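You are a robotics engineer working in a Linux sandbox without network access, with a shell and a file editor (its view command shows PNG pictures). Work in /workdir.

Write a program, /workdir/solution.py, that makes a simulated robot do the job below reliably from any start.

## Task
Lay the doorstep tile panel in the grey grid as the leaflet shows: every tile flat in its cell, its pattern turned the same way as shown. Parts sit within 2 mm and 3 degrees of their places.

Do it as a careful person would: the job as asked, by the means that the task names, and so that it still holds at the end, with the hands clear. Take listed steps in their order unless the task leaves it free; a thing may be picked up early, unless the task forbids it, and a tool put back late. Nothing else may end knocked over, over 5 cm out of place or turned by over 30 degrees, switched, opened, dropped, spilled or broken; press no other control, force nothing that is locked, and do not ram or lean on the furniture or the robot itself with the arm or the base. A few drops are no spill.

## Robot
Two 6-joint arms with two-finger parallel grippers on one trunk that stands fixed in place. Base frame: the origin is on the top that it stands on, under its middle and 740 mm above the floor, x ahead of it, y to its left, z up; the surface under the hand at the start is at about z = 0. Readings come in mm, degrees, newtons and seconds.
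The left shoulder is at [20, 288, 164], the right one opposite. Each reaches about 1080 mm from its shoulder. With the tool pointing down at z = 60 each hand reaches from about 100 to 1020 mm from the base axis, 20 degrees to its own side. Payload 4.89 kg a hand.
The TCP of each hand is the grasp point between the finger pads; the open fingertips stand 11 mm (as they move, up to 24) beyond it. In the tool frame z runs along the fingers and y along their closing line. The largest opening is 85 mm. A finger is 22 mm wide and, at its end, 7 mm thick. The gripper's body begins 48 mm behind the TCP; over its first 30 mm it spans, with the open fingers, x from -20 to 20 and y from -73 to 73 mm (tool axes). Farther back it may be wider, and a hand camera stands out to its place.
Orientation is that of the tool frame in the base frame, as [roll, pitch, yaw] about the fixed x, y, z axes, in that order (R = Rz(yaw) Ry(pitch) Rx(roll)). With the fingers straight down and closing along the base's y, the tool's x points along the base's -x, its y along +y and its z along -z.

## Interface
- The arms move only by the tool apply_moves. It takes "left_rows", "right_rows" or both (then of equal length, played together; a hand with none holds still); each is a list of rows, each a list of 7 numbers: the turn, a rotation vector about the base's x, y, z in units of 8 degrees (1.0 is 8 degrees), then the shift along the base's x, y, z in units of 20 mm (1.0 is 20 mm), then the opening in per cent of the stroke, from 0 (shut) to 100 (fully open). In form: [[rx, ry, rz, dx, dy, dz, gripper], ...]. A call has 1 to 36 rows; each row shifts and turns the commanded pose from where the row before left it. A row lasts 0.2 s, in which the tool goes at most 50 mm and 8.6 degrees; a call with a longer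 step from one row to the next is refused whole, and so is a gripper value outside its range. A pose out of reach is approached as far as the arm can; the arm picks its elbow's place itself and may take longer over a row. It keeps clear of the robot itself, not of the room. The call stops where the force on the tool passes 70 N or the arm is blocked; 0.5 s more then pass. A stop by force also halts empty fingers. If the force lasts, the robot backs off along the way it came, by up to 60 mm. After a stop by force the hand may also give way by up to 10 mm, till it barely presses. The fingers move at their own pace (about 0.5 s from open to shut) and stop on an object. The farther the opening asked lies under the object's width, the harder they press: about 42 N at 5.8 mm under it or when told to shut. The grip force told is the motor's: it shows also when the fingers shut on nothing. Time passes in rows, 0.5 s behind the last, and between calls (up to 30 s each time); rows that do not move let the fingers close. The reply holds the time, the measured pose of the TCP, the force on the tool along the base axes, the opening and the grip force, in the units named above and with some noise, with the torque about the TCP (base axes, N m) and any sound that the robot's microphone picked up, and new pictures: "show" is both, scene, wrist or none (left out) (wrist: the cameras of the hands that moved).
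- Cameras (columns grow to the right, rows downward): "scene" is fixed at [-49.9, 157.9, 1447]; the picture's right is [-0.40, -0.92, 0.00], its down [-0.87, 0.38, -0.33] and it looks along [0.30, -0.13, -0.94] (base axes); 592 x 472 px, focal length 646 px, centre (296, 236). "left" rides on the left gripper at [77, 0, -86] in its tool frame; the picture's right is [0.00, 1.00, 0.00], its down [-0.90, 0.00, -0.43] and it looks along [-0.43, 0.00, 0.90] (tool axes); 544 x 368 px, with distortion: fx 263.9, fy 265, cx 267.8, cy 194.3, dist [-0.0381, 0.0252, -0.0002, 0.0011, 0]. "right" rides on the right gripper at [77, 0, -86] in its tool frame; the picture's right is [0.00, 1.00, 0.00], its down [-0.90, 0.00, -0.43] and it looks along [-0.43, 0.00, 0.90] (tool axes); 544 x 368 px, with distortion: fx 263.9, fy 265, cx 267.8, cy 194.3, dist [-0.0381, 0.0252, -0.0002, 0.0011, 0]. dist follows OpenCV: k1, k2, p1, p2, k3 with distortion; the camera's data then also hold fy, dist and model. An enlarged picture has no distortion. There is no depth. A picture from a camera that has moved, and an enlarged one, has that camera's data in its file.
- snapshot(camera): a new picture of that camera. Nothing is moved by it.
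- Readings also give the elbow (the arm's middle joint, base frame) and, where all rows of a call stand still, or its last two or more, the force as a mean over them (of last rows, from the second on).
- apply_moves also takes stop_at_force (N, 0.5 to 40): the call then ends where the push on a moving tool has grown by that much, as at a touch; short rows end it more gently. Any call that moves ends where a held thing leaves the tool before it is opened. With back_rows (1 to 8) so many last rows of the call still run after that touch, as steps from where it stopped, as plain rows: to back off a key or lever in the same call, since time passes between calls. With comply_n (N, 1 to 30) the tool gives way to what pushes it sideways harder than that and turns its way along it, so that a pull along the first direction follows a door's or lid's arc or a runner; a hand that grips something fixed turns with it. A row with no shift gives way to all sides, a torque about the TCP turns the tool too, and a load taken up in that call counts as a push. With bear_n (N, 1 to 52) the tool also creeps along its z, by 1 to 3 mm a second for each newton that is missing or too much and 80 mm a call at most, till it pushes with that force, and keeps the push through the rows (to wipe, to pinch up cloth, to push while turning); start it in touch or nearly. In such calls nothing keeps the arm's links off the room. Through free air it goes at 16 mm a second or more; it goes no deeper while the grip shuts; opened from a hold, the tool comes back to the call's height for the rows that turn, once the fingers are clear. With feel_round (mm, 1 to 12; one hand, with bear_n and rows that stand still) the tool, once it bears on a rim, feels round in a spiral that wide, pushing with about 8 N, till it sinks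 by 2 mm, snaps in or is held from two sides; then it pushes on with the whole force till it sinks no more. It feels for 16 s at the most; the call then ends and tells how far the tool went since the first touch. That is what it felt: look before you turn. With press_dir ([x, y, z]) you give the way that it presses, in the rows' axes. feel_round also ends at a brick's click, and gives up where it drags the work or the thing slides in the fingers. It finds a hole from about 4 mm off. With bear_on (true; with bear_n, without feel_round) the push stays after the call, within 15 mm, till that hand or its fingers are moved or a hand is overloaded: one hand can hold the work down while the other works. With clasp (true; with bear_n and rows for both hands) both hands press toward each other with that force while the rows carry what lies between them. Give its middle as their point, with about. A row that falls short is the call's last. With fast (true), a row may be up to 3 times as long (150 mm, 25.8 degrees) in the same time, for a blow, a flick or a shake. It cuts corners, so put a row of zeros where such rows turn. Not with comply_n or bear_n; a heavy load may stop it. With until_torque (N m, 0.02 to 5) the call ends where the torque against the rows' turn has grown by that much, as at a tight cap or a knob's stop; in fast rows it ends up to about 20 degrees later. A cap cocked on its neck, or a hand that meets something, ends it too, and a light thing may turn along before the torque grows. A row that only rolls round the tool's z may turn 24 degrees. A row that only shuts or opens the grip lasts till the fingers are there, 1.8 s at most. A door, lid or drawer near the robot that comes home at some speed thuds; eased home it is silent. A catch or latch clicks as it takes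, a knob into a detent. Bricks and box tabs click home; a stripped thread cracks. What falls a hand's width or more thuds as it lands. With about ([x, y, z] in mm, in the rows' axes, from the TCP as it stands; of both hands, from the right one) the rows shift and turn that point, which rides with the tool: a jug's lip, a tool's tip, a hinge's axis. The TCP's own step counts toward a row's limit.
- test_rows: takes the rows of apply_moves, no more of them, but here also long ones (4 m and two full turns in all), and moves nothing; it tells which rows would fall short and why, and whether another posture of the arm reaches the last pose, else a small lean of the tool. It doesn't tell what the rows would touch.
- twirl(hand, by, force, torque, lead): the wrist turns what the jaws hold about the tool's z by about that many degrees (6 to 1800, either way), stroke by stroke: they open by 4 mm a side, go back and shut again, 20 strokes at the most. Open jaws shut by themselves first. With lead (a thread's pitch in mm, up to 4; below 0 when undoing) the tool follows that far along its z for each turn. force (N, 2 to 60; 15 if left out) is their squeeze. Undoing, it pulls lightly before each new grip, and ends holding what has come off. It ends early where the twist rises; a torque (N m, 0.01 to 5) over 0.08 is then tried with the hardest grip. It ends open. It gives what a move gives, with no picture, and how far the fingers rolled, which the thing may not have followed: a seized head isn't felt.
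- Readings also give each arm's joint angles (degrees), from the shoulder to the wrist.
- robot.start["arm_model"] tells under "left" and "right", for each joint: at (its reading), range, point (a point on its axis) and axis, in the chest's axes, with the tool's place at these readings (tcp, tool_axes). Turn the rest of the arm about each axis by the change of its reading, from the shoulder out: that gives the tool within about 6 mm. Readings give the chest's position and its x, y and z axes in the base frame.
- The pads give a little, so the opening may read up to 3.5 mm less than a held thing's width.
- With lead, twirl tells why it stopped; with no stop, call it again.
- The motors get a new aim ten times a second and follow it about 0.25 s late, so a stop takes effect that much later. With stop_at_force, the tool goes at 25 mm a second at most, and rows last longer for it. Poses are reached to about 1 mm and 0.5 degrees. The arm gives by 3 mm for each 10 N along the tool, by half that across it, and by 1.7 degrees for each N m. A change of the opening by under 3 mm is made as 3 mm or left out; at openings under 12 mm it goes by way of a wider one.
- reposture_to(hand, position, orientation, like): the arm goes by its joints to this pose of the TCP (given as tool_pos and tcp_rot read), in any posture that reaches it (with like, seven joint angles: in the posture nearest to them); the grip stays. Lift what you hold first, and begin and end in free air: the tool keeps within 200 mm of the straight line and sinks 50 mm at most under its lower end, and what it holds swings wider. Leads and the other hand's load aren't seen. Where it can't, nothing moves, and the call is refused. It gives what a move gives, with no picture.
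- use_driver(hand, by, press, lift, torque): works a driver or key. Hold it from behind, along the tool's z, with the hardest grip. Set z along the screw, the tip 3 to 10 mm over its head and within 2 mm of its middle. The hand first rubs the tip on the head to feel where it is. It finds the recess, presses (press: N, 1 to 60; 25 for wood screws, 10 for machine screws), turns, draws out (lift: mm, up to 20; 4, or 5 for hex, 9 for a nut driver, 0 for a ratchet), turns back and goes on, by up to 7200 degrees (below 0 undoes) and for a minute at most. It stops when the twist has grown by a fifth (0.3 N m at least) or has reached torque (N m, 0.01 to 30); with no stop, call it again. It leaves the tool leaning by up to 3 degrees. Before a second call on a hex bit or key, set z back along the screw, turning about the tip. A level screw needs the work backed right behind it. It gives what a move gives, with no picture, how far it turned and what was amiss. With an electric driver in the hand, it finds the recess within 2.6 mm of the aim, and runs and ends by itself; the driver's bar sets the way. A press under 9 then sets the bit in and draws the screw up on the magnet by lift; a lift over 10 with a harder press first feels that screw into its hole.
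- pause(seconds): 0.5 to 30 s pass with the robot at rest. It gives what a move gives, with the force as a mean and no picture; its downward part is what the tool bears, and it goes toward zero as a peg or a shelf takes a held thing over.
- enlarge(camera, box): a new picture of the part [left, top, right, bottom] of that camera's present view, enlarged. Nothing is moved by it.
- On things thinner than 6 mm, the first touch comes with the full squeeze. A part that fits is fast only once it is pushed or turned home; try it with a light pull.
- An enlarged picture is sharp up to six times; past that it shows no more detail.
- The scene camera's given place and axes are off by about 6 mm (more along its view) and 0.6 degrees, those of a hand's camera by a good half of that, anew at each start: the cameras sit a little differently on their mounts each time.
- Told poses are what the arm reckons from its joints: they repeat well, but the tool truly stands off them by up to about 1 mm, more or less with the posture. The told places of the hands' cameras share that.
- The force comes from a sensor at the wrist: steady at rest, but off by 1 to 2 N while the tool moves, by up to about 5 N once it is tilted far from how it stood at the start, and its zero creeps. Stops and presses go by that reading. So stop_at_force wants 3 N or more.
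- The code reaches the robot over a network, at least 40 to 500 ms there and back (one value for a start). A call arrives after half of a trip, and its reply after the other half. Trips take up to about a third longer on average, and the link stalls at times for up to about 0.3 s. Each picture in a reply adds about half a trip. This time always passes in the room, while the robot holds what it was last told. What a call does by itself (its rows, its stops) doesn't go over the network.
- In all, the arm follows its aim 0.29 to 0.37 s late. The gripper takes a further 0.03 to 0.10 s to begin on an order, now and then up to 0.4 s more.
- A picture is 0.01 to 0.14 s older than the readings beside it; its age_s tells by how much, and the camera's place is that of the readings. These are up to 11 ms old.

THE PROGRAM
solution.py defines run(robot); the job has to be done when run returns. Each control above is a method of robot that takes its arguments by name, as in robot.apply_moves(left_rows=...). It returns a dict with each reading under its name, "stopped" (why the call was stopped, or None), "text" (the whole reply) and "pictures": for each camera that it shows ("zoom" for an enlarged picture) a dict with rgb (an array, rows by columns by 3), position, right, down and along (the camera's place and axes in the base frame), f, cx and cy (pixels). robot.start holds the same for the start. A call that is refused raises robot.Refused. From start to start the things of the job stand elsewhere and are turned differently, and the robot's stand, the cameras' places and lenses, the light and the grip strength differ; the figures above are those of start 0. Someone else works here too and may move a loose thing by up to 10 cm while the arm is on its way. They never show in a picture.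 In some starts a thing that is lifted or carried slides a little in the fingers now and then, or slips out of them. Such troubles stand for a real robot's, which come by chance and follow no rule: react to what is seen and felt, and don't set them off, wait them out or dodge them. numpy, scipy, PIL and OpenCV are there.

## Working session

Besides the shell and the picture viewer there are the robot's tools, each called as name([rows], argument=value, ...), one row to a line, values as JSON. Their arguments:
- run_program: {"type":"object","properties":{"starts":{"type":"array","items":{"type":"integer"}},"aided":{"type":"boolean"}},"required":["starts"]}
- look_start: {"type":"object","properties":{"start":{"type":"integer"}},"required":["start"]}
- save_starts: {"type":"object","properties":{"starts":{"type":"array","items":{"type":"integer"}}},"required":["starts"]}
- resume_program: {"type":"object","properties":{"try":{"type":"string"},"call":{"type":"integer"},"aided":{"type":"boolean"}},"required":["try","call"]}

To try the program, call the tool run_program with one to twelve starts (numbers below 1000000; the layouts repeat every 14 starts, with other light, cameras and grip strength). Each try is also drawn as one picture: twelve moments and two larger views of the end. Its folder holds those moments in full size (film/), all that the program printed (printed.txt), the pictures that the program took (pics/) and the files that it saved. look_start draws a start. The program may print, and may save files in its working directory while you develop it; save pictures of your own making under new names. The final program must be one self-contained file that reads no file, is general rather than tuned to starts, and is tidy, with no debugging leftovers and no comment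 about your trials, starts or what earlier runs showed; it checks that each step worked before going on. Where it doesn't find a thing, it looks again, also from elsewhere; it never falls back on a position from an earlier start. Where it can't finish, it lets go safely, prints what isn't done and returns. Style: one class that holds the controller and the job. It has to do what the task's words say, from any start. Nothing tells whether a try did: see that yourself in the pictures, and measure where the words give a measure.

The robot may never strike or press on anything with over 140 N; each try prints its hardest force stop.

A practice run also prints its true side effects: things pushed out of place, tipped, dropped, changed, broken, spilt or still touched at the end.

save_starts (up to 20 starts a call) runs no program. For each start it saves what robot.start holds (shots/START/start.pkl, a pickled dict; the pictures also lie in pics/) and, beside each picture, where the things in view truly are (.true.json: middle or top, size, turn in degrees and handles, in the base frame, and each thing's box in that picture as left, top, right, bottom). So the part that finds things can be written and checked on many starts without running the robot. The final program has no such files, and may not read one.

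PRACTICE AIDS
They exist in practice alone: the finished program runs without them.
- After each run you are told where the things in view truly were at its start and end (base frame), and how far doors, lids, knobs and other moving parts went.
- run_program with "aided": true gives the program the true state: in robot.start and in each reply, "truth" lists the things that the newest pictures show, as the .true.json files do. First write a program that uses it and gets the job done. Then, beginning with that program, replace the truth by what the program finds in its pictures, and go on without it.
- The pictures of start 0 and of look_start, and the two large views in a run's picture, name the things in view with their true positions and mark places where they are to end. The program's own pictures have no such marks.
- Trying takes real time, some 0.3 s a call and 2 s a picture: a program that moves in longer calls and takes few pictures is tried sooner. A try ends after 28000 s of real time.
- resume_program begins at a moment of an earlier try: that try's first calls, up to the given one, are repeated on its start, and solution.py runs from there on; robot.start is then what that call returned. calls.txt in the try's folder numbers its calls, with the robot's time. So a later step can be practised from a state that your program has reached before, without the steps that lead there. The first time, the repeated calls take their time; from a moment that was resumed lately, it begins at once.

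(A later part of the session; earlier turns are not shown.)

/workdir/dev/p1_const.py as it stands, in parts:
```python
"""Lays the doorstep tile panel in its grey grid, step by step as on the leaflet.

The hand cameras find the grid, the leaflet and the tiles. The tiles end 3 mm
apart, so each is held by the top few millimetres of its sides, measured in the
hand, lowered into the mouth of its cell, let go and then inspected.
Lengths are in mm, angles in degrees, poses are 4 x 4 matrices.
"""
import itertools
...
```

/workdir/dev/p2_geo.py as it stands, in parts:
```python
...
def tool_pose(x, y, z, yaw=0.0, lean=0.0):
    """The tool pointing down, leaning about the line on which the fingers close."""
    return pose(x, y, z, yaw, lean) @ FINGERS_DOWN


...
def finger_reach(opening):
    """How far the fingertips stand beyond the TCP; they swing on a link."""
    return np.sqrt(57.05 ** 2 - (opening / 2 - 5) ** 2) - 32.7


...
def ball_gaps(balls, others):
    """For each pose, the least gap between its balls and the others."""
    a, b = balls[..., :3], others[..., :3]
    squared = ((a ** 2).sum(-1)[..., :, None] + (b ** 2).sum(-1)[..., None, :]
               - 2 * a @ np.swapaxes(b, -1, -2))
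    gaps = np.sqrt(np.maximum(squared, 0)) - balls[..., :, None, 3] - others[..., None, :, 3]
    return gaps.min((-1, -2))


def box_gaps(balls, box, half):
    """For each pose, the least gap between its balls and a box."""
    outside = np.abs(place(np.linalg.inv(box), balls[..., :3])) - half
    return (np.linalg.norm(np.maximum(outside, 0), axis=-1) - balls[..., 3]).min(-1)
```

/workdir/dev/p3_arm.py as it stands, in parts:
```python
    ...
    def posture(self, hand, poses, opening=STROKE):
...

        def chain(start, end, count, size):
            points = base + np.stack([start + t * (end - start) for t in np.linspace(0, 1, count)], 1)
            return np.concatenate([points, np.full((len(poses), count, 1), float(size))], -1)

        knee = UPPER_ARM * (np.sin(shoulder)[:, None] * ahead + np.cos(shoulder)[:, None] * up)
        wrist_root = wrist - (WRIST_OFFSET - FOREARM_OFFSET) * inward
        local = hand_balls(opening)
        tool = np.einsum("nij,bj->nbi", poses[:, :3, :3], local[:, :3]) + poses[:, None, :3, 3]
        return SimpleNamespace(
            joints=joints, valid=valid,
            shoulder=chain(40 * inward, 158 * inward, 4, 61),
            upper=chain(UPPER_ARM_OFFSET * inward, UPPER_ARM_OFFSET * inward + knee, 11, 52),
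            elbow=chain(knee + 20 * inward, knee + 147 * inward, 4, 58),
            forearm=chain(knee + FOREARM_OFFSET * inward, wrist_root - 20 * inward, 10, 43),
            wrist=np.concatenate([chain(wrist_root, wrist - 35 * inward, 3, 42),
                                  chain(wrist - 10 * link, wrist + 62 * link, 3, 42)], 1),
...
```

View /tmp/a.png

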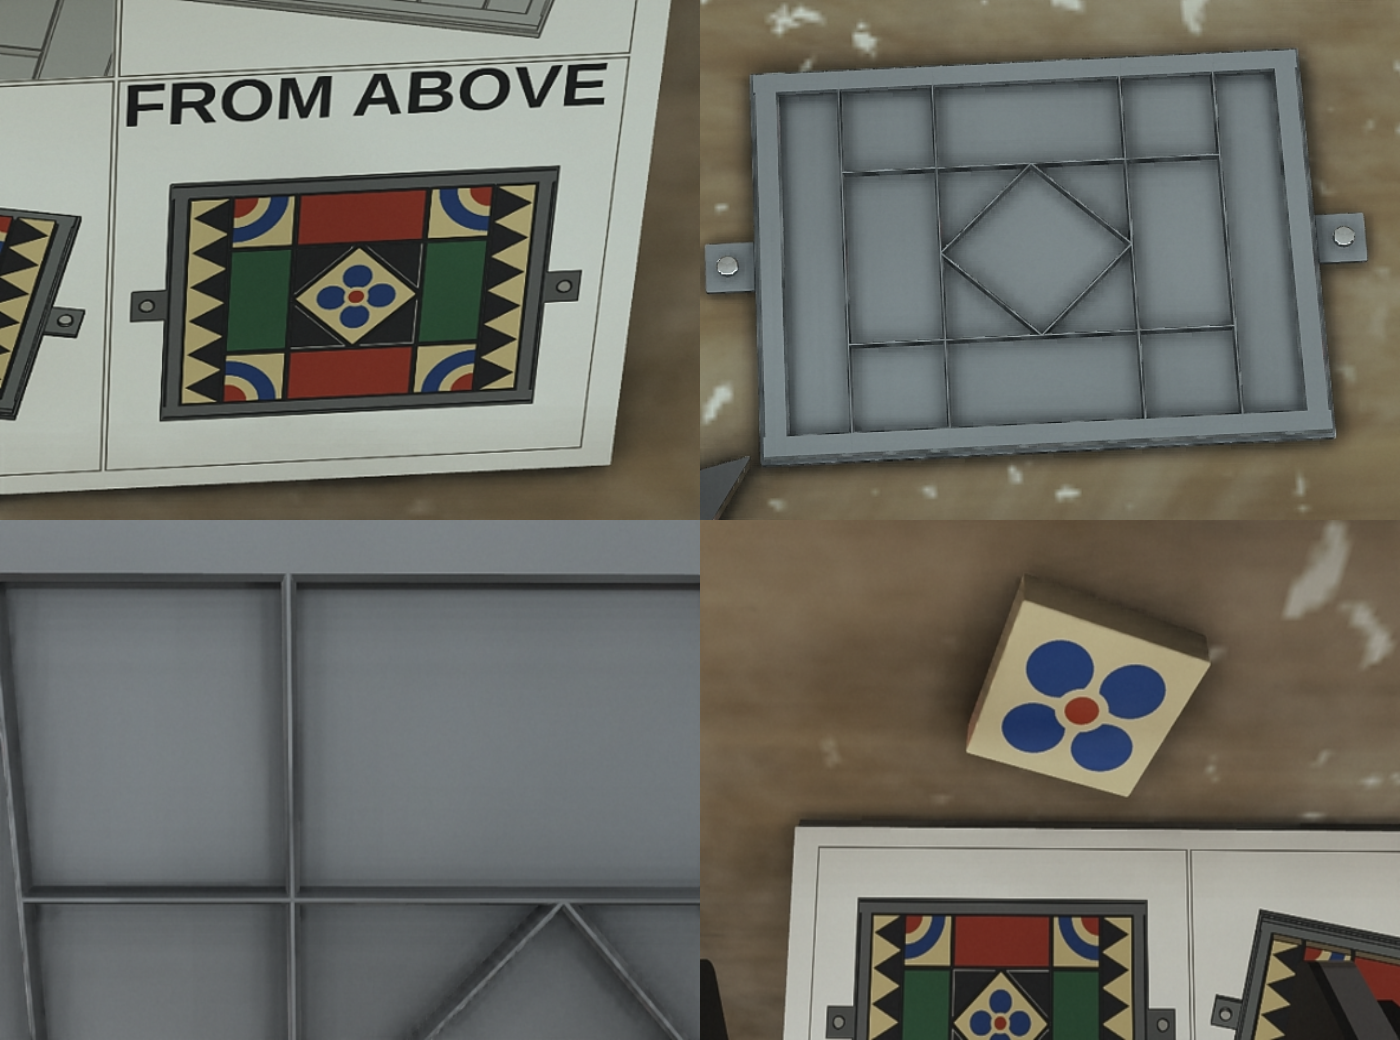

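```bash
cd /workdir && cat > /tmp/q.py <<'E'
import pickle,numpy as np,json,itertools
from scipy.spatial.transform import Rotation as Rot
np.set_printoptions(precision=2,suppress=True,linewidth=160)
log=pickle.load(open('runs/004_start13/out.pkl','rb'))['log']
pp=None
for i,(tag,rows,C,CR,p,R,t) in enumerate(log):
    if pp is not None and (i%20 in (1,2,3,4,5) or tag in('slow','mid') and i%10<4):
        print(tag,'cum',p-C,'rel',p-pp-rows[:,3:6].sum(0)*20,'cmd',rows[:,3:6].sum(0)*20,'rot cum',Rot.from_matrix(R@CR.T).as_rotvec(degrees=True),'rel',Rot.from_matrix(R@RR.T).as_rotvec(degrees=True)-rows[:,:3].sum(0)*8)
    pp=p;RR=R
import cv2
def poly(t):
    w,h=t['size'][0]/2,t['size'][1]/2
    P=np.array([(w,h),(-w,h),(-w,-h),(w,-h)]) if 'tri' not in t['name'] else np.array([(w,h),(-w,h),(w,-h)])
    P=np.concatenate([np.linspace(a,b,40) for a,b in zip(P,np.roll(P,-1,0))])
    a=np.radians(t['yaw']);return P@np.array([[np.cos(a),np.sin(a)],[-np.sin(a),np.cos(a)]])+t['centre'][:2]
for s in range(14):
    T=[t for t in json.load(open(f'shots/{s}/pics/000_scene.true.json'))['things'] if 'tile' in t['name']]
    P=[poly(t) for t in T]
    print(s,len(T),sorted(round(np.linalg.norm(a[:,None]-b,axis=-1).min()) for a,b in itertools.combinations(P,2))[:4])
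E
python3 /tmp/q.py
```

```text
one cum [-0.88  0.31  0.64] rel [ 0.42 -0.19 -0.46] cmd [ 0.58 -0.61  2.96] rot cum [-0.1  0.1 -0.1] rel [-0.2  0.1 -0.1]
one cum [-0.24  0.86 -0.12] rel [ 0.65  0.55 -0.76] cmd [-2.45  1.65  5.96] rot cum [-0.2  0.  -0.1] rel [-0.1 -0.1  0. ]
one cum [-0.09  1.08  0.37] rel [0.15 0.22 0.49] cmd [-1.35 -2.42 -1.19] rot cum [-0.1  0.1 -0.1] rel [ 0.1  0.1 -0. ]
one cum [0.12 0.7  0.9 ] rel [ 0.21 -0.38  0.53] cmd [-3.41 -0.32 -1.83] rot cum [-0.1  0.1 -0.1] rel [0. 0. 0.]
one cum [-0.38  0.65  0.2 ] rel [-0.5  -0.05 -0.7 ] cmd [-3.7  -2.15  2.8 ] rot cum [-0.1  0.1 -0.1] rel [0. 0. 0.]
small cum [-0.75  1.37  0.91] rel [-0.18  0.94  0.66] cmd [ 0.28 -0.94 -0.56] rot cum [-0.1  0.1 -0.1] rel [0. 0. 0.]
small cum [0.18 0.91 0.48] rel [ 0.93 -0.46 -0.42] cmd [-0.93  0.46  0.42] rot cum [-0.1  0.1 -0.1] rel [0. 0. 0.]
small cum [-0.2   0.63  0.68] rel [-0.37 -0.28  0.2 ] cmd [-0.53  1.18 -0.2 ] rot cum [-0.1  0.1 -0.1] rel [0. 0. 0.]
small cum [-0.48  1.04  0.27] rel [-0.29  0.41 -0.41] cmd [-0.71 -1.21  0.41] rot cum [-0.1  0.1 -0.1] rel [0. 0. 0.]
small cum [-0.53  1.21  0.66] rel [-0.05  0.17  0.39] cmd [ 0.05 -0.17 -0.39] rot cum [-0.1  0.1 -0.1] rel [0. 0. 0.]
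still cum [0.18 1.01 0.32] rel [ 0.09  0.43 -0.2 ] cmd [ 2.81 -1.63 -2.9 ] rot cum [-0.1  0.1 -0.1] rel [0. 0. 0.]
still cum [-0.44  0.84  0.69] rel [-0.61 -0.17  0.38] cmd [ 4.71 -0.13  0.22] rot cum [-0.1  0.1 -0.1] rel [0. 0. 0.]
still cum [-0.26  0.9   0.55] rel [ 0.17  0.07 -0.14] cmd [5.63 3.13 3.64] rot cum [-0.1  0.1 -0.1] rel [0. 0. 0.]
still cum [-0.27  0.47  0.53] rel [-0.01 -0.43 -0.02] cmd [6.01 2.43 4.02] rot cum [-0.1  0.1 -0.1] rel [0. 0. 0.]
still cum [-0.3   0.53  1.04] rel [-0.03  0.06  0.52] cmd [-2.07  1.44 -2.72] rot cum [-0.1  0.1 -0.1] rel [0. 0. 0.]
back cum [-0.37  0.42  0.26] rel [-0.3  0.  -0.2] cmd [0. 0. 0.] rot cum [-0.1  0.1 -0.1] rel [0. 0. 0.]
back cum [-0.27  0.82 -0.04] rel [ 0.1  0.4 -0.3] cmd [0. 0. 0.] rot cum [-0.1  0.1 -0.1] rel [0. 0. 0.]
back cum [-0.27  0.92  0.06] rel [0.  0.1 0.1] cmd [0. 0. 0.] rot cum [-0.1  0.1 -0.1] rel [0. 0. 0.]
back cum [-0.67  0.82 -0.04] rel [-0.4 -0.1 -0.1] cmd [0. 0. 0.] rot cum [-0.1  0.1 -0.1] rel [0. 0. 0.]
back cum [-0.47  1.12  0.96] rel [0.2 0.3 1. ] cmd [0. 0. 0.] rot cum [-0.1  0.1 -0.1] rel [0. 0. 0.]
rot cum [-0.27  0.62  0.96] rel [-0.1  0.   0.4] cmd [0. 0. 0.] rot cum [ 0.01 -0.08 -0.06] rel [ 0.12 -0.19  0.03]
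rot cum [-0.27  0.42  0.46] rel [ 0.  -0.2 -0.5] cmd [0. 0. 0.] rot cum [ 0.07 -0.12  0.03] rel [ 0.05 -0.03  0.09]
rot cum [-0.87  0.32  0.36] rel [-0.6 -0.1 -0.1] cmd [0. 0. 0.] rot cum [-0.07 -0.13  0.26] rel [-0.13 -0.02  0.23]
rot cum [-0.37  0.62  0.06] rel [ 0.5  0.3 -0.3] cmd [0. 0. 0.] rot cum [-0.04  0.04 -0.02] rel [ 0.02  0.17 -0.28]
rot cum [-0.47  0.72 -0.04] rel [-0.1  0.1 -0.1] cmd [0. 0. 0.] rot cum [-0.09 -0.03  0.22] rel [-0.05 -0.06  0.24]
rsmall cum [-0.57  1.02  0.56] rel [ 0.2 -0.1  0.1] cmd [0. 0. 0.] rot cum [0.09 0.02 0.37] rel [-0.04  0.1   0.39]
rsmall cum [-0.57  1.12  0.56] rel [0.  0.1 0. ] cmd [0. 0. 0.] rot cum [-0.07 -0.04  0.16] rel [-0.16 -0.06 -0.2 ]
rsmall cum [-0.57  1.12  0.56] rel [0. 0. 0.] cmd [0. 0. 0.] rot cum [0.1  0.02 0.25] rel [0.17 0.06 0.09]
rsmall cum [-0.57  1.02  0.46] rel [ 0.  -0.1 -0.1] cmd [0. 0. 0.] rot cum [-0.17 -0.16 -0.04] rel [-0.27 -0.18 -0.29]
rsmall cum [-0.77  1.12  0.36] rel [-0.2  0.1 -0.1] cmd [0. 0. 0.] rot cum [ 0.19 -0.24  0.2 ] rel [ 0.35 -0.07  0.24]
slow cum [0.03 0.62 0.36] rel [ 0.4 -0.1 -0. ] cmd [ 0.  0. -5.] rot cum [0.04 0.1  0.04] rel [0. 0. 0.]
slow cum [-0.27  0.72  0.56] rel [-0.3  0.1  0.2] cmd [0. 0. 5.] rot cum [0.04 0.1  0.04] rel [0. 0. 0.]
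slow cum [0.03 0.62 0.56] rel [ 0.3 -0.1 -0. ] cmd [ 0.  0. -5.] rot cum [0.04 0.1  0.04] rel [0. 0. 0.]
slow cum [-0.07  0.72  0.26] rel [-0.1  0.1 -0.3] cmd [0. 0. 5.] rot cum [0.04 0.1  0.04] rel [0. 0. 0.]
slow cum [0.13 0.62 0.26] rel [ 0.2 -0.1 -0. ] cmd [ 0.  0. -5.] rot cum [0.04 0.1  0.04] rel [0. 0. 0.]
slow cum [-0.07  0.62  0.06] rel [ 0.   0.  -0.7] cmd [0. 0. 5.] rot cum [0.04 0.1  0.04] rel [0. 0. 0.]
mid cum [0.03 0.42 0.36] rel [ 0.1 -0.2  0.3] cmd [  0.   0. -15.] rot cum [0.04 0.1  0.04] rel [0. 0. 0.]
mid cum [-0.37  0.72  0.16] rel [-0.4  0.3 -0.2] cmd [ 0.  0. 15.] rot cum [0.04 0.1  0.04] rel [0. 0. 0.]
mid cum [ 0.13  0.42 -0.04] rel [ 0.5 -0.3 -0.2] cmd [  0.   0. -15.] rot cum [0.04 0.1  0.04] rel [0. 0. 0.]
mid cum [-0.37  0.72  0.56] rel [-0.2  0.3  0.3] cmd [ 0.  0. 15.] rot cum [0.04 0.1  0.04] rel [0. 0. 0.]
0 13 [37, 41, 41, 44]
1 11 [52, 60, 60, 68]
2 15 [25, 38, 39, 42]
3 12 [20, 51, 52, 76]
4 14 [23, 37, 45, 52]
5 13 [18, 22, 26, 32]
6 13 [20, 22, 36, 50]
7 15 [23, 32, 38, 42]
8 15 [18, 27, 47, 49]
9 13 [31, 46, 57, 87]
10 14 [22, 31, 36, 43]
11 14 [21, 39, 63, 65]
12 15 [24, 26, 27, 41]
13 15 [22, 39, 45, 46]
```

```bash
mkdir -p /workdir/dev/old && cd /workdir/dev && mv e2.py e3.py e4.py e5.py xlib.py geo0.py old/ && cp p1_const.py p2_geo.py p3_arm.py old/ && cat > a_head.py <<'E'
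"""Lays the doorstep tile panel in its grey grid, step by step as on the leaflet.

The hand cameras find the grid, the leaflet and the tiles. The tiles end 3 mm
apart, so each is held by the top few millimetres of its sides, measured in the
hand, lowered into the mouth of its cell, let go and then inspected.
Lengths are in mm, angles in degrees, poses are 4 x 4 matrices.
"""
import itertools
from types import SimpleNamespace

import cv2
import numpy as np
from scipy.ndimage import gaussian_filter1d
from scipy.optimize import least_squares, minimize
from scipy.spatial.transform import Rotation

# ------------------------------------------------------------------ the robot
SIDE = {"left": 1, "right": -1}
OTHER = {"left": "right", "right": "left"}
UPPER_ARM, FOREARM, WRIST_LINK, WRIST_TO_TCP = 425.0, 392.0, 100.0, 242.0
UPPER_ARM_OFFSET, FOREARM_OFFSET, WRIST_OFFSET = 138.0, 7.0, 134.0
STROKE = 85.0
ROW_SHIFT, ROW_TURN, MAX_ROWS = 20.0, 8.0, 36
FINGERS_DOWN = np.diag([-1.0, 1.0, -1.0, 1.0])
HIGH = 330.0  # at this height the hand passes over everything on the table

# Balls (x, y, z, radius) that wrap the camera post between the arms.
POST_BALLS = np.array(
    [(0, 0, 12, 52), (0, 0, 50, 45), (-220, 0, 920, 140)]
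    + [(-0.27 * rise, 0, 100 + rise, 22) for rise in range(0, 750, 25)], float)
POST_BAR_CENTRE, POST_BAR_HALF = (-20, 0, 91), (96, 29, 12)

# ----------------------------------------------------------------- the things
THICKNESS = 12.0
RIB_TOP, RIB_HEIGHT = 11.0, 5.0
FRAME_HALF = (121.2, 93.4)
LEAFLET_WIDTH, LEAFLET_LENGTH, LEAFLET_LEAN = 420.0, 297.0, 30.0


# ------------------------------------------------------------------- geometry
def pose(x=0.0, y=0.0, z=0.0, yaw=0.0, pitch=0.0, roll=0.0):
    matrix = np.eye(4)
    matrix[:3, :3] = Rotation.from_euler("ZYX", [yaw, pitch, roll], degrees=True).as_matrix()
    matrix[:3, 3] = x, y, z
    return matrix


def coordinates(matrix):
    """The arguments of pose() that give this matrix."""
    return np.r_[matrix[:3, 3], Rotation.from_matrix(matrix[:3, :3]).as_euler("ZYX", degrees=True)]


def tool_pose(x, y, z, yaw=0.0, lean=0.0, roll=0.0):
    """The tool pointing down, leaning about the line on which the fingers close."""
    return pose(x, y, z, yaw, lean, roll) @ FINGERS_DOWN


def place(matrix, points):
    return np.asarray(points, float) @ matrix[:3, :3].T + matrix[:3, 3]


def raised(matrix, by):
    return pose(z=by) @ matrix


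def wrap(angle, period=360.0):
    return (angle + period / 2) % period - period / 2


def turn_between(start, end):
    return Rotation.from_matrix(end[:3, :3] @ start[:3, :3].T).as_rotvec(degrees=True)


def distance(start, end):
    return np.linalg.norm(end[:3, 3] - start[:3, 3])


def straight(start, end, step):
    """Evenly spaced poses on the short way from start to end."""
    turn, shift = turn_between(start, end), end[:3, 3] - start[:3, 3]
    count = int(max(np.linalg.norm(shift) / step, np.linalg.norm(turn) / ROW_TURN)) + 1
    parts = np.arange(1, count + 1)[:, None] / count
    poses = np.tile(start, (count, 1, 1))
    poses[:, :3, :3] = Rotation.from_rotvec(parts * turn, degrees=True).as_matrix() @ start[:3, :3]
    poses[:, :3, 3] += parts * shift
    return poses


def finger_reach(opening):
    """How far the fingertips stand beyond the TCP; they swing on a link."""
    return np.sqrt(57.05 ** 2 - (opening / 2 - 5) ** 2) - 32.7


def hand_balls(opening):
    """Balls in the tool frame that wrap fingers (the first ten), palm, camera and wrist."""
    tip, knuckle = finger_reach(opening), 42 + 0.15 * opening
    finger = [(opening / 2 + 4, tip - 10, 11), (opening / 2 + 7, tip - 28, 13),
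              (opening / 2 + 13, -22, 18), (knuckle, -48, 19), (knuckle, -74, 19)]
    balls = [(0, side * y, z, radius) for y, z, radius in finger for side in (1, -1)]
    balls += [(0, 0, -68, 30), (82, 0, -92, 21), (55, 0, -105, 10), (-46, 0, -95, 25)]
    balls += [(0, 0, z, 42) for z in range(-105, -270, -32)]
    return np.array(balls, float)


def carried(poses, balls):
    """Balls that ride on the tool, at each of its poses."""
    centres = np.einsum("nij,bj->nbi", poses[:, :3, :3], balls[:, :3]) + poses[:, None, :3, 3]
    return np.concatenate([centres, np.broadcast_to(balls[:, 3:], (*centres.shape[:2], 1))], -1)


def ball_gaps(balls, others):
    """For each pose, the least gap between its balls and the others."""
    a, b = balls[..., :3], others[..., :3]
    squared = ((a ** 2).sum(-1)[..., :, None] + (b ** 2).sum(-1)[..., None, :]
               - 2 * a @ np.swapaxes(b, -1, -2))
    gaps = np.sqrt(np.maximum(squared, 0)) - balls[..., :, None, 3] - others[..., None, :, 3]
    return gaps.min((-1, -2))


def box_gaps(balls, box, half):
    """For each pose, the least gap between its balls and a box."""
    outside = np.abs(place(np.linalg.inv(box), balls[..., :3])) - half
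    return (np.linalg.norm(np.maximum(outside, 0), axis=-1) - balls[..., 3]).min(-1)


def behind_balls(eye, points, balls):
    """Which points the balls hide from the eye."""
    rays = points - eye
    length = np.linalg.norm(rays, axis=-1, keepdims=True)
    centres = balls[:, :3] - eye
    ahead = (rays / length) @ centres.T
    nearest = np.clip(ahead, 0, length)
    return ((centres ** 2).sum(-1) - 2 * ahead * nearest + nearest ** 2 < balls[:, 3] ** 2).any(-1)


def behind_solid(eye, points, frame, faces):
    """Which points a convex solid hides; a face is (outward normal, offset) in its frame."""
    to_frame = np.linalg.inv(frame)
    eye = place(to_frame, eye)
    room = faces[:, 3] - faces[:, :3] @ eye
    rate = (place(to_frame, points) - eye) @ faces[:, :3].T
    crossing = room / np.where(abs(rate) < 1e-9, 1e-9, rate)
    enters = np.where(rate <= -1e-9, crossing, 0).max(-1)
    return enters < np.where(rate > -1e-9, crossing, 1).min(-1).clip(max=1)


def box_faces(half):
    return np.c_[np.r_[np.eye(3), -np.eye(3)], np.r_[half, half]]

E
cat > c_robot.py <<'E'

class TileLayer:
    """Drives both arms and lays the panel."""

    def __init__(self, robot):
        self.robot, self.reading = robot, robot.start
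        model, chest = robot.start["arm_model"], np.array(robot.start["chest position"])
        axes = np.array(robot.start["chest axes"])
        self.base = {hand: chest + model[hand]["point"][0] @ axes for hand in SIDE}
        self.joint_range = {hand: np.delete(model[hand]["range"], 2, 0) for hand in SIDE}
        self.nominal_mount = {
            hand: np.linalg.inv(self.tool(hand)) @ camera_pose(robot.start["pictures"][hand])
            for hand in SIDE}
        self.mount_error = {hand: np.eye(4) for hand in SIDE}
        self.opening = {hand: STROKE for hand in SIDE}
        self.held = {hand: None for hand in SIDE}
        self.leaflet = None
        self.random = np.random.default_rng(0)

    # ---------------------------------------------------------- arm model
    def tool(self, hand):
        roll, pitch, yaw = self.reading[hand + "_tcp_rot"]
        return pose(*self.reading[hand + "_tool_pos"], yaw, pitch, roll)

    def width(self, hand):
        return min(self.reading[hand + "_grip_width"], STROKE)

    def posture(self, hand, poses, opening=STROKE):
        """Joint angles and wrapping balls of an arm (elbow up) for each tool pose."""
        side, base = SIDE[hand], self.base[hand]
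        poses = np.asarray(poses).reshape(-1, 4, 4)
        up = np.array([0.0, 0.0, 1.0])
        along = poses[:, :3, 2]
        centre = poses[:, :3, 3] - WRIST_TO_TCP * along - base
        radius = np.hypot(centre[:, 0], centre[:, 1])
        swing = np.arctan2(centre[:, 1], centre[:, 0]) + side * np.arcsin(
            np.minimum(WRIST_OFFSET / radius, 1))
        ahead = np.stack([np.cos(swing), np.sin(swing), 0 * swing], -1)
        inward = -side * np.cross(up, ahead)
        link = -side * np.cross(along, inward)
        link /= np.linalg.norm(link, axis=-1, keepdims=True)
        wrist = centre - WRIST_LINK * link
        out, high = (wrist * ahead).sum(-1), wrist[:, 2]
        bend = (out ** 2 + high ** 2 - UPPER_ARM ** 2 - FOREARM ** 2) / (2 * UPPER_ARM * FOREARM)
        elbow = np.arccos(np.clip(bend, -1, 1))
        shoulder = np.arctan2(out, high) - np.arctan2(
            FOREARM * np.sin(elbow), UPPER_ARM + FOREARM * np.cos(elbow))
        joints = np.degrees(np.stack([
            -side * swing, shoulder, elbow,
            shoulder + elbow + np.arctan2(link[:, 2], (link * ahead).sum(-1)),
            np.arccos(np.clip((along * inward).sum(-1), -1, 1)),
            -side * np.arctan2((link * poses[:, :3, 1]).sum(-1), -(link * poses[:, :3, 0]).sum(-1)),
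        ], -1))
        low, top = self.joint_range[hand].T
        valid = ((joints > low + 3) & (joints < top - 3)).all(-1)
        valid &= (radius > WRIST_OFFSET + 15) & (joints[:, 2] > 14) & (abs(joints[:, 4] - 90) < 70)

        def chain(start, end, count, size):
            points = np.stack([start + t * (end - start) for t in np.linspace(0, 1, count)], 1)
            return np.concatenate([base + points, np.full((len(poses), count, 1), size)], -1)

        knee = UPPER_ARM * (np.sin(shoulder)[:, None] * ahead + np.cos(shoulder)[:, None] * up)
        wrist_root = wrist - (WRIST_OFFSET - FOREARM_OFFSET) * inward
        arm = SimpleNamespace(
            joints=joints, valid=valid,
            shoulder=chain(40 * inward, 158 * inward, 4, 61),
            upper=chain(UPPER_ARM_OFFSET * inward, UPPER_ARM_OFFSET * inward + knee, 11, 52),
            elbow=chain(knee + 20 * inward, knee + 147 * inward, 4, 58),
            forearm=chain(knee + FOREARM_OFFSET * inward, wrist_root - 20 * inward, 10, 43),
            wrist=np.concatenate([chain(wrist_root, wrist - 35 * inward, 3, 42),
                                  chain(wrist - 10 * link, wrist + 62 * link, 3, 42)], 1),
            hand=carried(poses, hand_balls(opening)))
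        arm.links = np.concatenate([arm.shoulder, arm.upper, arm.elbow, arm.forearm, arm.wrist], 1)
        return arm

    def pedestal(self, hand):
        x, y, _ = self.base[hand]
        rings = [(5, 76), (50, 68), (100, 62), (140, 62), (180, 61)]
        return np.array([(x, y, z, radius) for z, radius in rings])

    def arm_balls(self, hand, tool):
        arm = self.posture(hand, tool)
        return np.concatenate([self.pedestal(hand), arm.links[0], arm.hand[0]])

    def boxes(self):
        """The post's bar, and the leaflet with its stand (or wherever they might be)."""
        bar = pose(*POST_BAR_CENTRE), POST_BAR_HALF
        if self.leaflet is None:
            return [bar, (pose(600, 0, 140), (200, 500, 140))]
        middle = self.leaflet @ pose(LEAFLET_LENGTH / 2, 0, -85)
        return [bar, (middle, (LEAFLET_LENGTH / 2 + 3, LEAFLET_WIDTH / 2, 85))]

    def clearance(self, hand, poses, opening, other_tool=None):
        """For each pose, the room to spare beyond the safety margins (below 0: unsafe)."""
        arm = self.posture(hand, poses, opening)
        end = np.concatenate([arm.wrist, arm.hand], 1)
        moving = np.concatenate([arm.links, arm.hand], 1)
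        other = OTHER[hand]
        other_arm = self.arm_balls(other, self.tool(other) if other_tool is None else other_tool)
        gaps = [ball_gaps(end, self.pedestal(hand)) - 42, ball_gaps(end, arm.shoulder) - 26,
                ball_gaps(end, arm.upper) - 42, ball_gaps(arm.hand, arm.forearm) - 24,
                ball_gaps(moving, other_arm) - 42, (end[..., 2] - end[..., 3])[:, 10:].min(1) - 20]
        if self.held[hand] is not None:
            load = carried(np.asarray(poses).reshape(-1, 4, 4), self.held[hand].balls)
            gaps.append(ball_gaps(load, self.pedestal(hand)))
            moving = np.concatenate([moving, load], 1)
        gaps.append(ball_gaps(moving, POST_BALLS) - 8)
        gaps += [box_gaps(moving, box, half) - 8 for box, half in self.boxes()]
        if self.leaflet is not None:
            gaps.append(self.leaflet[0, 3] + 210 - (moving[..., 0] + moving[..., 3]).max(1))
        return np.where(arm.valid, np.min(gaps, 0), -np.inf)

    # ------------------------------------------------------------- motion
    def rows(self, hand, poses):
        grip, rows = 100 * self.opening[hand] / STROKE, []
        for last, target in zip([self.tool(hand), *poses], poses):
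            shift = target[:3, 3] - last[:3, 3]
            rows.append([*turn_between(last, target) / ROW_TURN, *shift / ROW_SHIFT, grip])
        return np.array(rows).tolist()

    def play(self, hand, poses, rest=2, **options):
        """Runs through the poses and rests for some rows; tells whether nothing stopped it."""
        rows = self.rows(hand, [*poses] + [poses[-1]] * rest)
        for first in range(0, len(rows), MAX_ROWS):
            options[hand + "_rows"] = rows[first:first + MAX_ROWS]
            self.reading = self.robot.apply_moves(**options)
            if self.reading["stopped"]:
                return False
        return True

    def slide(self, hand, goal, step=25.0, **options):
        return self.play(hand, straight(self.tool(hand), goal, step), **options)

    def set_opening(self, hand, opening):
        self.opening[hand] = float(np.clip(opening, 0, STROKE))
        self.play(hand, [self.tool(hand)])

    def unwound(self, hand, tool):
        """The tool's coordinates, with the yaw counted as the wrist is wound."""
        values = coordinates(tool @ FINGERS_DOWN)
        joints = self.posture(hand, tool).joints[0]
        wound = SIDE[hand] * (joints[5] - joints[0])
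        values[3] = wound + wrap(values[3] - wound)
        return values

    def detours(self, hand, start, goal):
        """Ways from start to goal as lists of coordinates, the plainest first."""
        side = SIDE[hand]
        hubs = [(330, 120), (330, 330), (220, 150), (400, 500)]
        for lift in (0, 60, 150, HIGH):
            height = min(max(start[2], goal[2]) + lift, max(start[2], goal[2], HIGH))
            ends = [np.r_[stop[:2], height, stop[3:]] for stop in (start, goal)]
            for chosen in [[]] + [[hub] for hub in hubs] + list(itertools.permutations(hubs, 2)):
                yaws = np.linspace(start[3], goal[3], len(chosen) + 2)[1:]
                vias = [np.array([x, side * y, height, yaw, 0, 0]) for (x, y), yaw in zip(chosen, yaws)]
                yield [start, *vias, goal]
                yield [start, ends[0], *vias, ends[1], goal]
        spread = np.array([120, 120, 0, 50, 15, 0])
        for _ in range(300):
            vias = [end + spread * self.random.normal(size=6) for end in (start, goal)]
            for via in vias:
                via[2] += self.random.uniform(0, 200)
            yield [start, *vias, goal]

    def route(self, hand, goal):
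        """Poses that lead safely to the goal, or None."""
        opening = max(self.opening[hand], self.width(hand))
        allowed = min(0, self.clearance(hand, self.tool(hand), opening)[0] - 1)
        if self.clearance(hand, goal, opening)[0] < allowed:
            return None
        step = 45 if self.held[hand] is None else 30
        for stops in self.detours(hand, self.unwound(hand, self.tool(hand)), self.unwound(hand, goal)):
            path = []
            for start, end in zip(stops, stops[1:]):
                change = end - start
                count = max(np.linalg.norm(change[:3]) / step, np.linalg.norm(change[3:]) / ROW_TURN)
                path += list(np.linspace(start, end, int(np.ceil(count)) + 1)[1:])
            poses = np.array([tool_pose(*values) for values in path] or [goal])
            winding = np.diff(self.posture(hand, [self.tool(hand), *poses]).joints[:, 5])
            if abs(winding).max() < 90 and self.clearance(hand, poses, opening).min() >= allowed:
                return poses
        return None

    def go(self, hand, goal):
        """Moves along a safe route; tells whether the tool arrived."""
        poses = self.route(hand, goal)
        if poses is None:
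            return False
        self.play(hand, poses)
        tool = self.tool(hand)
        return distance(tool, goal) < 4 and np.linalg.norm(turn_between(tool, goal)) < 2

    def parking(self, hand):
        side = SIDE[hand]
        return tool_pose(*self.base[hand][:2] + (380, side * 190), HIGH, side * 45)

    def park(self, hand):
        return distance(self.tool(hand), self.parking(hand)) < 10 or self.go(hand, self.parking(hand))

    def rise(self, hand):
        tool = self.tool(hand)
        self.slide(hand, raised(tool, max(HIGH - tool[2, 3], 0)))

    # ------------------------------------------------------------ cameras
    def blockers(self, hand, tool, other_tool):
        """Balls that may stand in the view of a hand's camera."""
        arm = self.posture(hand, tool, self.width(hand))
        return np.concatenate([arm.links[0], arm.hand[0, :11], self.pedestal(hand), POST_BALLS,
                               self.arm_balls(OTHER[hand], other_tool)])

    def look(self, hand, box=None):
        if box is None:
            reply = self.robot.snapshot(camera=hand)
        else:
            reply = self.robot.enlarge(camera=hand, box=[float(side) for side in box])
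        view = camera_view(*reply["pictures"].values())
        view.hand, view.tool = hand, self.tool(hand)
        view.camera = view.told @ self.mount_error[hand]
        view.blockers = self.blockers(hand, view.tool, self.tool(OTHER[hand]))
        return view

    def aimed(self, hand, target, reach, yaw, lean):
        """The tool pose that shows the target above the fingers, from that far."""
        tool = tool_pose(0, 0, 0, yaw, lean)
        tool[:3, 3] = target - place(tool @ self.nominal_mount[hand], (0, -0.12 * reach, reach))
        return tool
E
cat > b_vision.py <<'E'

# -------------------------------------------------------------------- cameras
def camera_pose(picture):
    camera = np.eye(4)
    axes = np.array([picture["right"], picture["down"], picture["along"]]).T
    camera[:3, :3] = Rotation.from_matrix(axes).as_matrix()
    camera[:3, 3] = picture["position"]
    return camera


def camera_view(picture):
    return SimpleNamespace(
        image=np.asarray(picture["rgb"], np.float32), told=camera_pose(picture),
        focal=np.array([picture["f"], picture.get("fy") or picture["f"]]),
        centre=np.array([picture["cx"], picture["cy"]]) - 0.5,
        dist=np.zeros(5) if picture.get("dist") is None else np.array(picture["dist"]))

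E
cat > x1.py <<'E'

def run(robot):
    import pickle
    t=TileLayer(robot);out=[]
    truth=[x for p in [robot.start.get('truth')] for x in (p if isinstance(p,list) else p.get('things',[]))]
    for h in SIDE: t.rise(h)
    for h in SIDE: print('park',t.park(h))
    for h in SIDE:
        s=SIDE[h]
        for (x,y,yaw,lean) in [(400,420,0,20),(380,100,0,10),(170,160,-170,15),(150,600,90,15)]:
            best=None
            for dy in (0,30,-30,60,-60,90,-90,120,-120):
                for l in (lean,0,-15,30):
                    g=t.aimed(h,np.array([x,s*y,0.]),450,s*(yaw+dy),l)
                    if best is None and t.clearance(h,g,85)[0]>0 and t.route(h,g) is not None: best=g;b=(dy,l)
            if best is None: print('none',h,x,y);continue
            ok=t.go(h,best);print(h,x,y,b,ok,t.reading['stopped'],t.reading['time_s'])
            if not ok: print(t.reading['text'][:300])
            v=t.look(h);v.image=v.image.astype(np.uint8);out.append(v)
            if (x,y)==(380,100) and h=='left':
                g=t.aimed(h,np.array([620,0,130.]),400,0,-20);print(t.go(h,g))
                v=t.look(h,[100,50,440,280]);v.image=v.image.astype(np.uint8);v.leaf=1;out.append(v)
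        t.park(h)
    pickle.dump(out,open('out.pkl','wb'))
E
cat a_head.py b_vision.py c_robot.py x1.py > ../solution.py; cd ..; python3 - <<'E'
import pickle,numpy as np,time
from solution import *
class R: start=pickle.load(open('shots/13/start.pkl','rb'))
t=TileLayer(R)
print(t.base,t.nominal_mount['left'].round(3),R.start.keys())
for h in SIDE: print(t.posture(h,t.tool(h)).joints.round(1),R.start[h+'_joint angles'],t.unwound(h,t.tool(h)), t.unwound(h,tool_pose(300,0,100,170)),t.unwound(h,tool_pose(300,0,100,-170)),t.posture(h,tool_pose(300,0,100,170)).joints.round())
t0=time.time();print(len(t.route('left',t.parking('left'))),time.time()-t0)
E
```

```text
{'left': array([ 60.068, 420.176, 164.   ]), 'right': array([  59.732, -419.824,  164.   ])} [[ 1.0000e-03 -9.0300e-01 -4.3000e-01  7.6301e+01]
 [ 1.0000e+00  1.0000e-03 -1.0000e-03  2.1700e-01]
 [ 1.0000e-03 -4.3000e-01  9.0300e-01 -8.6001e+01]
 [ 0.0000e+00  0.0000e+00  0.0000e+00  1.0000e+00]] dict_keys(['stopped', 'text', 'time_s', 'left_tool_pos', 'left_tcp_rot', 'left_force', 'left_wrist_torque', 'left_grip_width', 'left_grip_force', 'left_joint angles', 'left_elbow', 'right_tool_pos', 'right_tcp_rot', 'right_force', 'right_wrist_torque', 'right_grip_width', 'right_grip_force', 'right_joint angles', 'right_elbow', 'chest position', 'chest axes', 'pictures', 'arm_model'])
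[[ -6.   -7.9 108.9 100.9  89.9  -6.1]] [-6.0, -8.0, 0.0, 108.8, 100.9, 89.9, -6.1] [ 4.979e+02  3.308e+02  2.687e+02 -1.000e-01  0.000e+00 -1.000e-01] [ 300.    0.  100. -190.    0.    0.] [ 300.    0.  100. -170.    0.    0.] [[  44.    8.  121.  128.   90. -146.]]
[[ 16.2  21.4  80.  101.4  90.   16.2]] [16.3, 21.4, 0.0, 80.0, 101.4, 90.0, 16.3] [ 6.36000000e+02 -1.12700000e+02  2.40200000e+02  7.10542736e-15
  0.00000000e+00  7.01670930e-15] [300.   0. 100. 170.   0.   0.] [300.   0. 100. 190.   0.   0.] [[  44.    8.  121.  128.   90. -126.]]
7 0.007099151611328125
```

```bash
cd /workdir/dev && sed -i '/truth=/d' x1.py && cat a_head.py b_vision.py c_robot.py x1.py > ../solution.py
```

```text
(no output)
```

run_program(starts=[0], aided=true)

```text
start 0: the program ran to its end; ended at 62 s after 24 calls; force stops 0; side effects: none; picture: runs/007_start0/film.png
truly, at the start (base frame, mm): flower tile middle [448.0, -173.0, 6.0], turned 124.0 degrees; black triangle tile middle [254.0, 168.0, 6.0], turned 3.0 degrees; black triangle tile middle [96.0, 4.0, 6.0], turned -117.0 degrees; black triangle tile middle [137.0, -128.0, 6.0], turned 13.0 degrees; red oblong tile middle [179.0, -23.0, 6.0], turned 51.0 degrees; green oblong tile middle [253.0, -217.0, 6.0], turned -29.0 degrees; red oblong tile middle [390.0, -399.0, 6.0], turned -19.0 degrees; blue fan tile middle [484.0, 74.0, 6.0], turned -117.0 degrees; blue fan tile middle [502.0, 360.0, 6.0], turned 3.0 degrees; blue fan tile middle [473.0, -298.0, 6.0], turned 19.0 degrees; blue fan tile middle [434.0, 224.0, 6.0], turned -170.0 degrees; sawtooth border tile middle [326.0, -317.0, 6.0], turned -91.0 degrees; sawtooth border tile middle [353.0, 225.0, 6.0], turned -14.0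 degrees; leaflet middle [653.0, -28.0, 133.0], turned -90.0 degrees
truly, at the end (base frame, mm): flower tile middle [448.0, -173.0, 6.0], turned 124.0 degrees; black triangle tile middle [254.0, 168.0, 6.0], turned 3.0 degrees; black triangle tile middle [96.0, 4.0, 6.0], turned -117.0 degrees; black triangle tile middle [137.0, -128.0, 6.0], turned 13.0 degrees; black triangle tile middle [126.0, -269.0, 6.0], turned 156.0 degrees; red oblong tile middle [179.0, -23.0, 6.0], turned 51.0 degrees; green oblong tile middle [253.0, -217.0, 6.0], turned -29.0 degrees; red oblong tile middle [390.0, -399.0, 6.0], turned -19.0 degrees; green oblong tile middle [85.0, 286.0, 6.0], turned 36.0 degrees; blue fan tile middle [484.0, 74.0, 6.0], turned -117.0 degrees; blue fan tile middle [502.0, 360.0, 6.0], turned 3.0 degrees; blue fan tile middle [473.0, -298.0, 6.0], turned 19.0 degrees; blue fan tile middle [434.0, 224.0, 6.0], turned -170.0 degrees; sawtooth border tile middle [326.0, -317.0, 6.0], turned -91.0 degrees; sawtooth border tile middle [353.0, 225.0, 6.0], turned -14.0 degrees
park True
park True
left 400 420 (0, 20) True None 12.9
left 380 100 (0, 10) True None 16.4
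True
left 170 160 (0, 15) True None 25.4
left 150 600 (0, 15) True None 34.2
right 400 420 (0, 20) True None 40.3
right 380 100 (0, 10) True None 43.9
right 170 160 (0, 15) True None 50.2
right 150 600 (0, 15) True None 59.0
```

```bash
cd /workdir; python3 -c "
import cv2,numpy as np,pickle
V=pickle.load(open('runs/007_start0/out.pkl','rb'))
a=[cv2.resize(v.image[...,::-1],(544,368)) for v in V]
cv2.imwrite('/tmp/a.png',np.vstack([np.hstack(a[i:i+3]) for i in (0,3,6)]))
"; cat runs/007_start0/calls.txt | head -8 | cut -c1-200
```

```text
1 1.9 s apply_moves
2 3.4 s apply_moves
3 7.0 s apply_moves
4 10.1 s apply_moves
5 12.9 s apply_moves
6 13.3 s snapshot
7 16.4 s apply_moves
8 16.7 s snapshot
```

View /tmp/a.png

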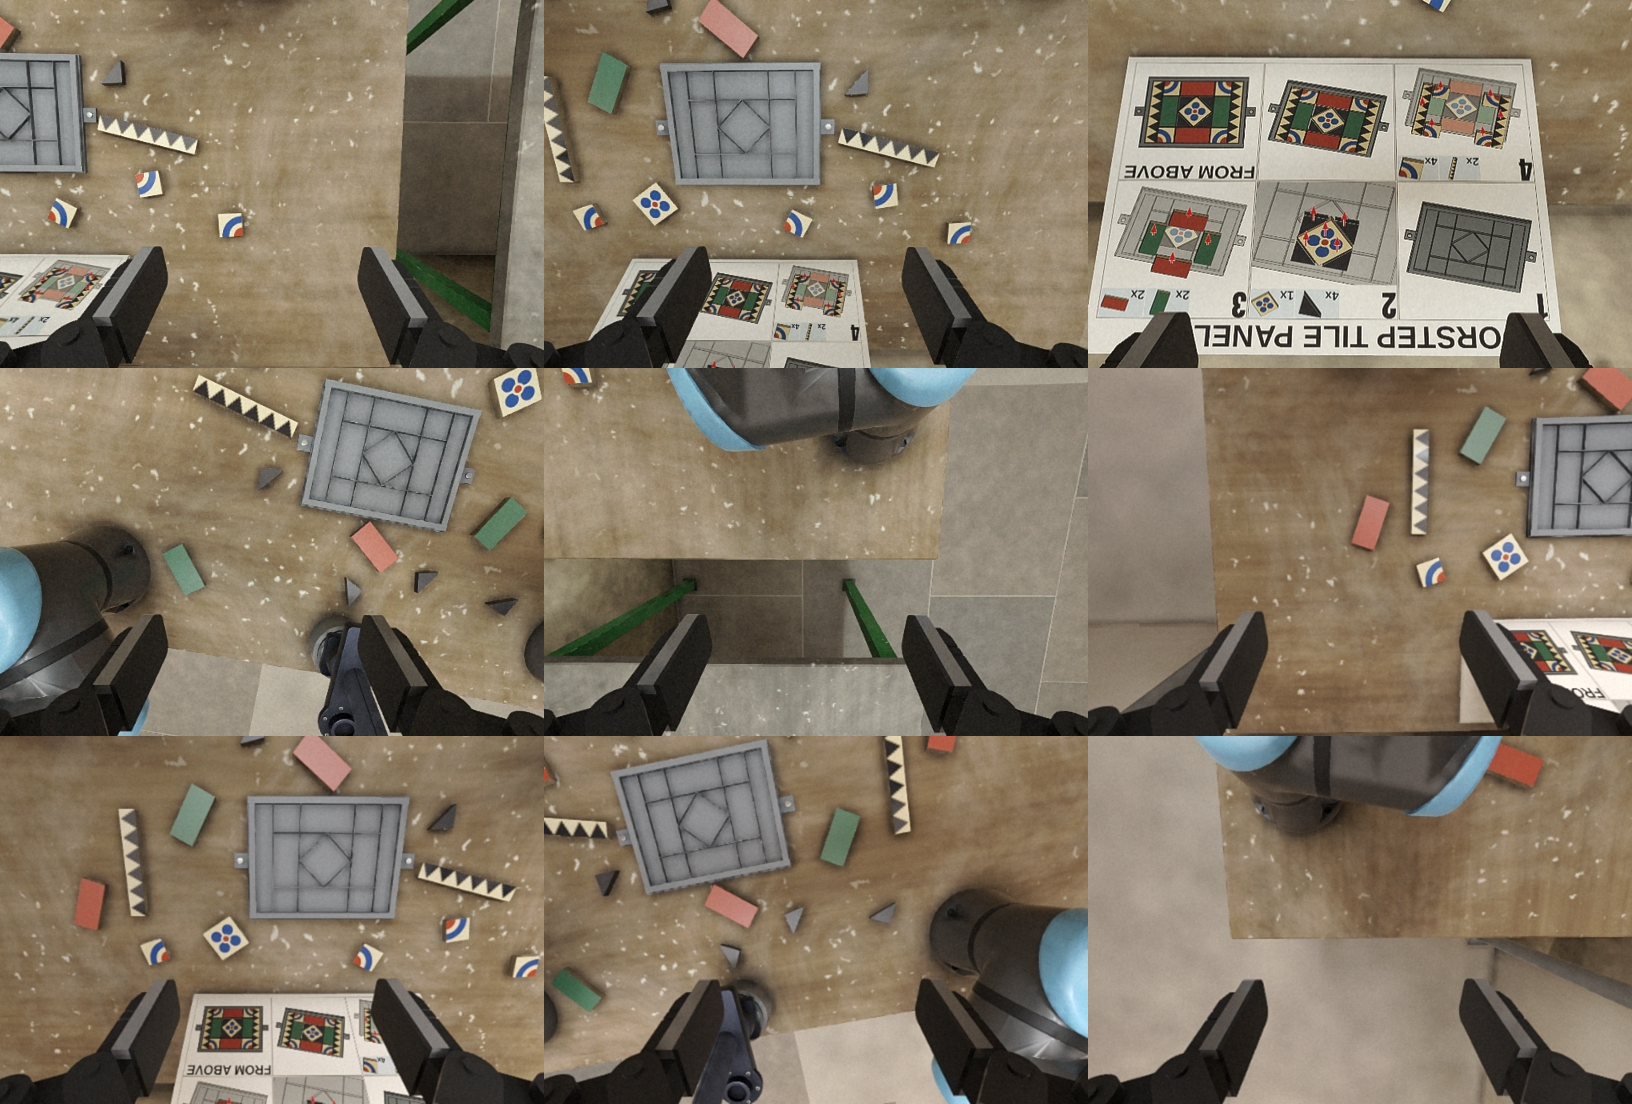

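```bash
cd /workdir/dev && python3 - <<'E'
s=open('x1.py').read()
s=s.replace("    t=TileLayer(robot);out=[]\n","""    t=TileLayer(robot);out=[];truths=[]
    snap=robot.snapshot
    class W:
        def __getattr__(s,n): return getattr(robot,n)
        def snapshot(s,**k):
            r=snap(**k);truths.append(r.get('truth'));return r
    t.robot=W()
""").replace("pickle.dump(out,","pickle.dump((out,truths,{k:v for k,v in robot.start.items()}),").replace("print('park',t.park(h))","t.park(h)").replace(";print(h,x,y,b,ok,t.reading['stopped'],t.reading['time_s'])","").replace("print(t.go(h,g))","t.go(h,g)").replace("(150,600,90,15)","(150,520,150,15)")
open('x1.py','w').write(s)
E
cat a_head.py b_vision.py c_robot.py x1.py > ../solution.py
```

```text
(no output)
```

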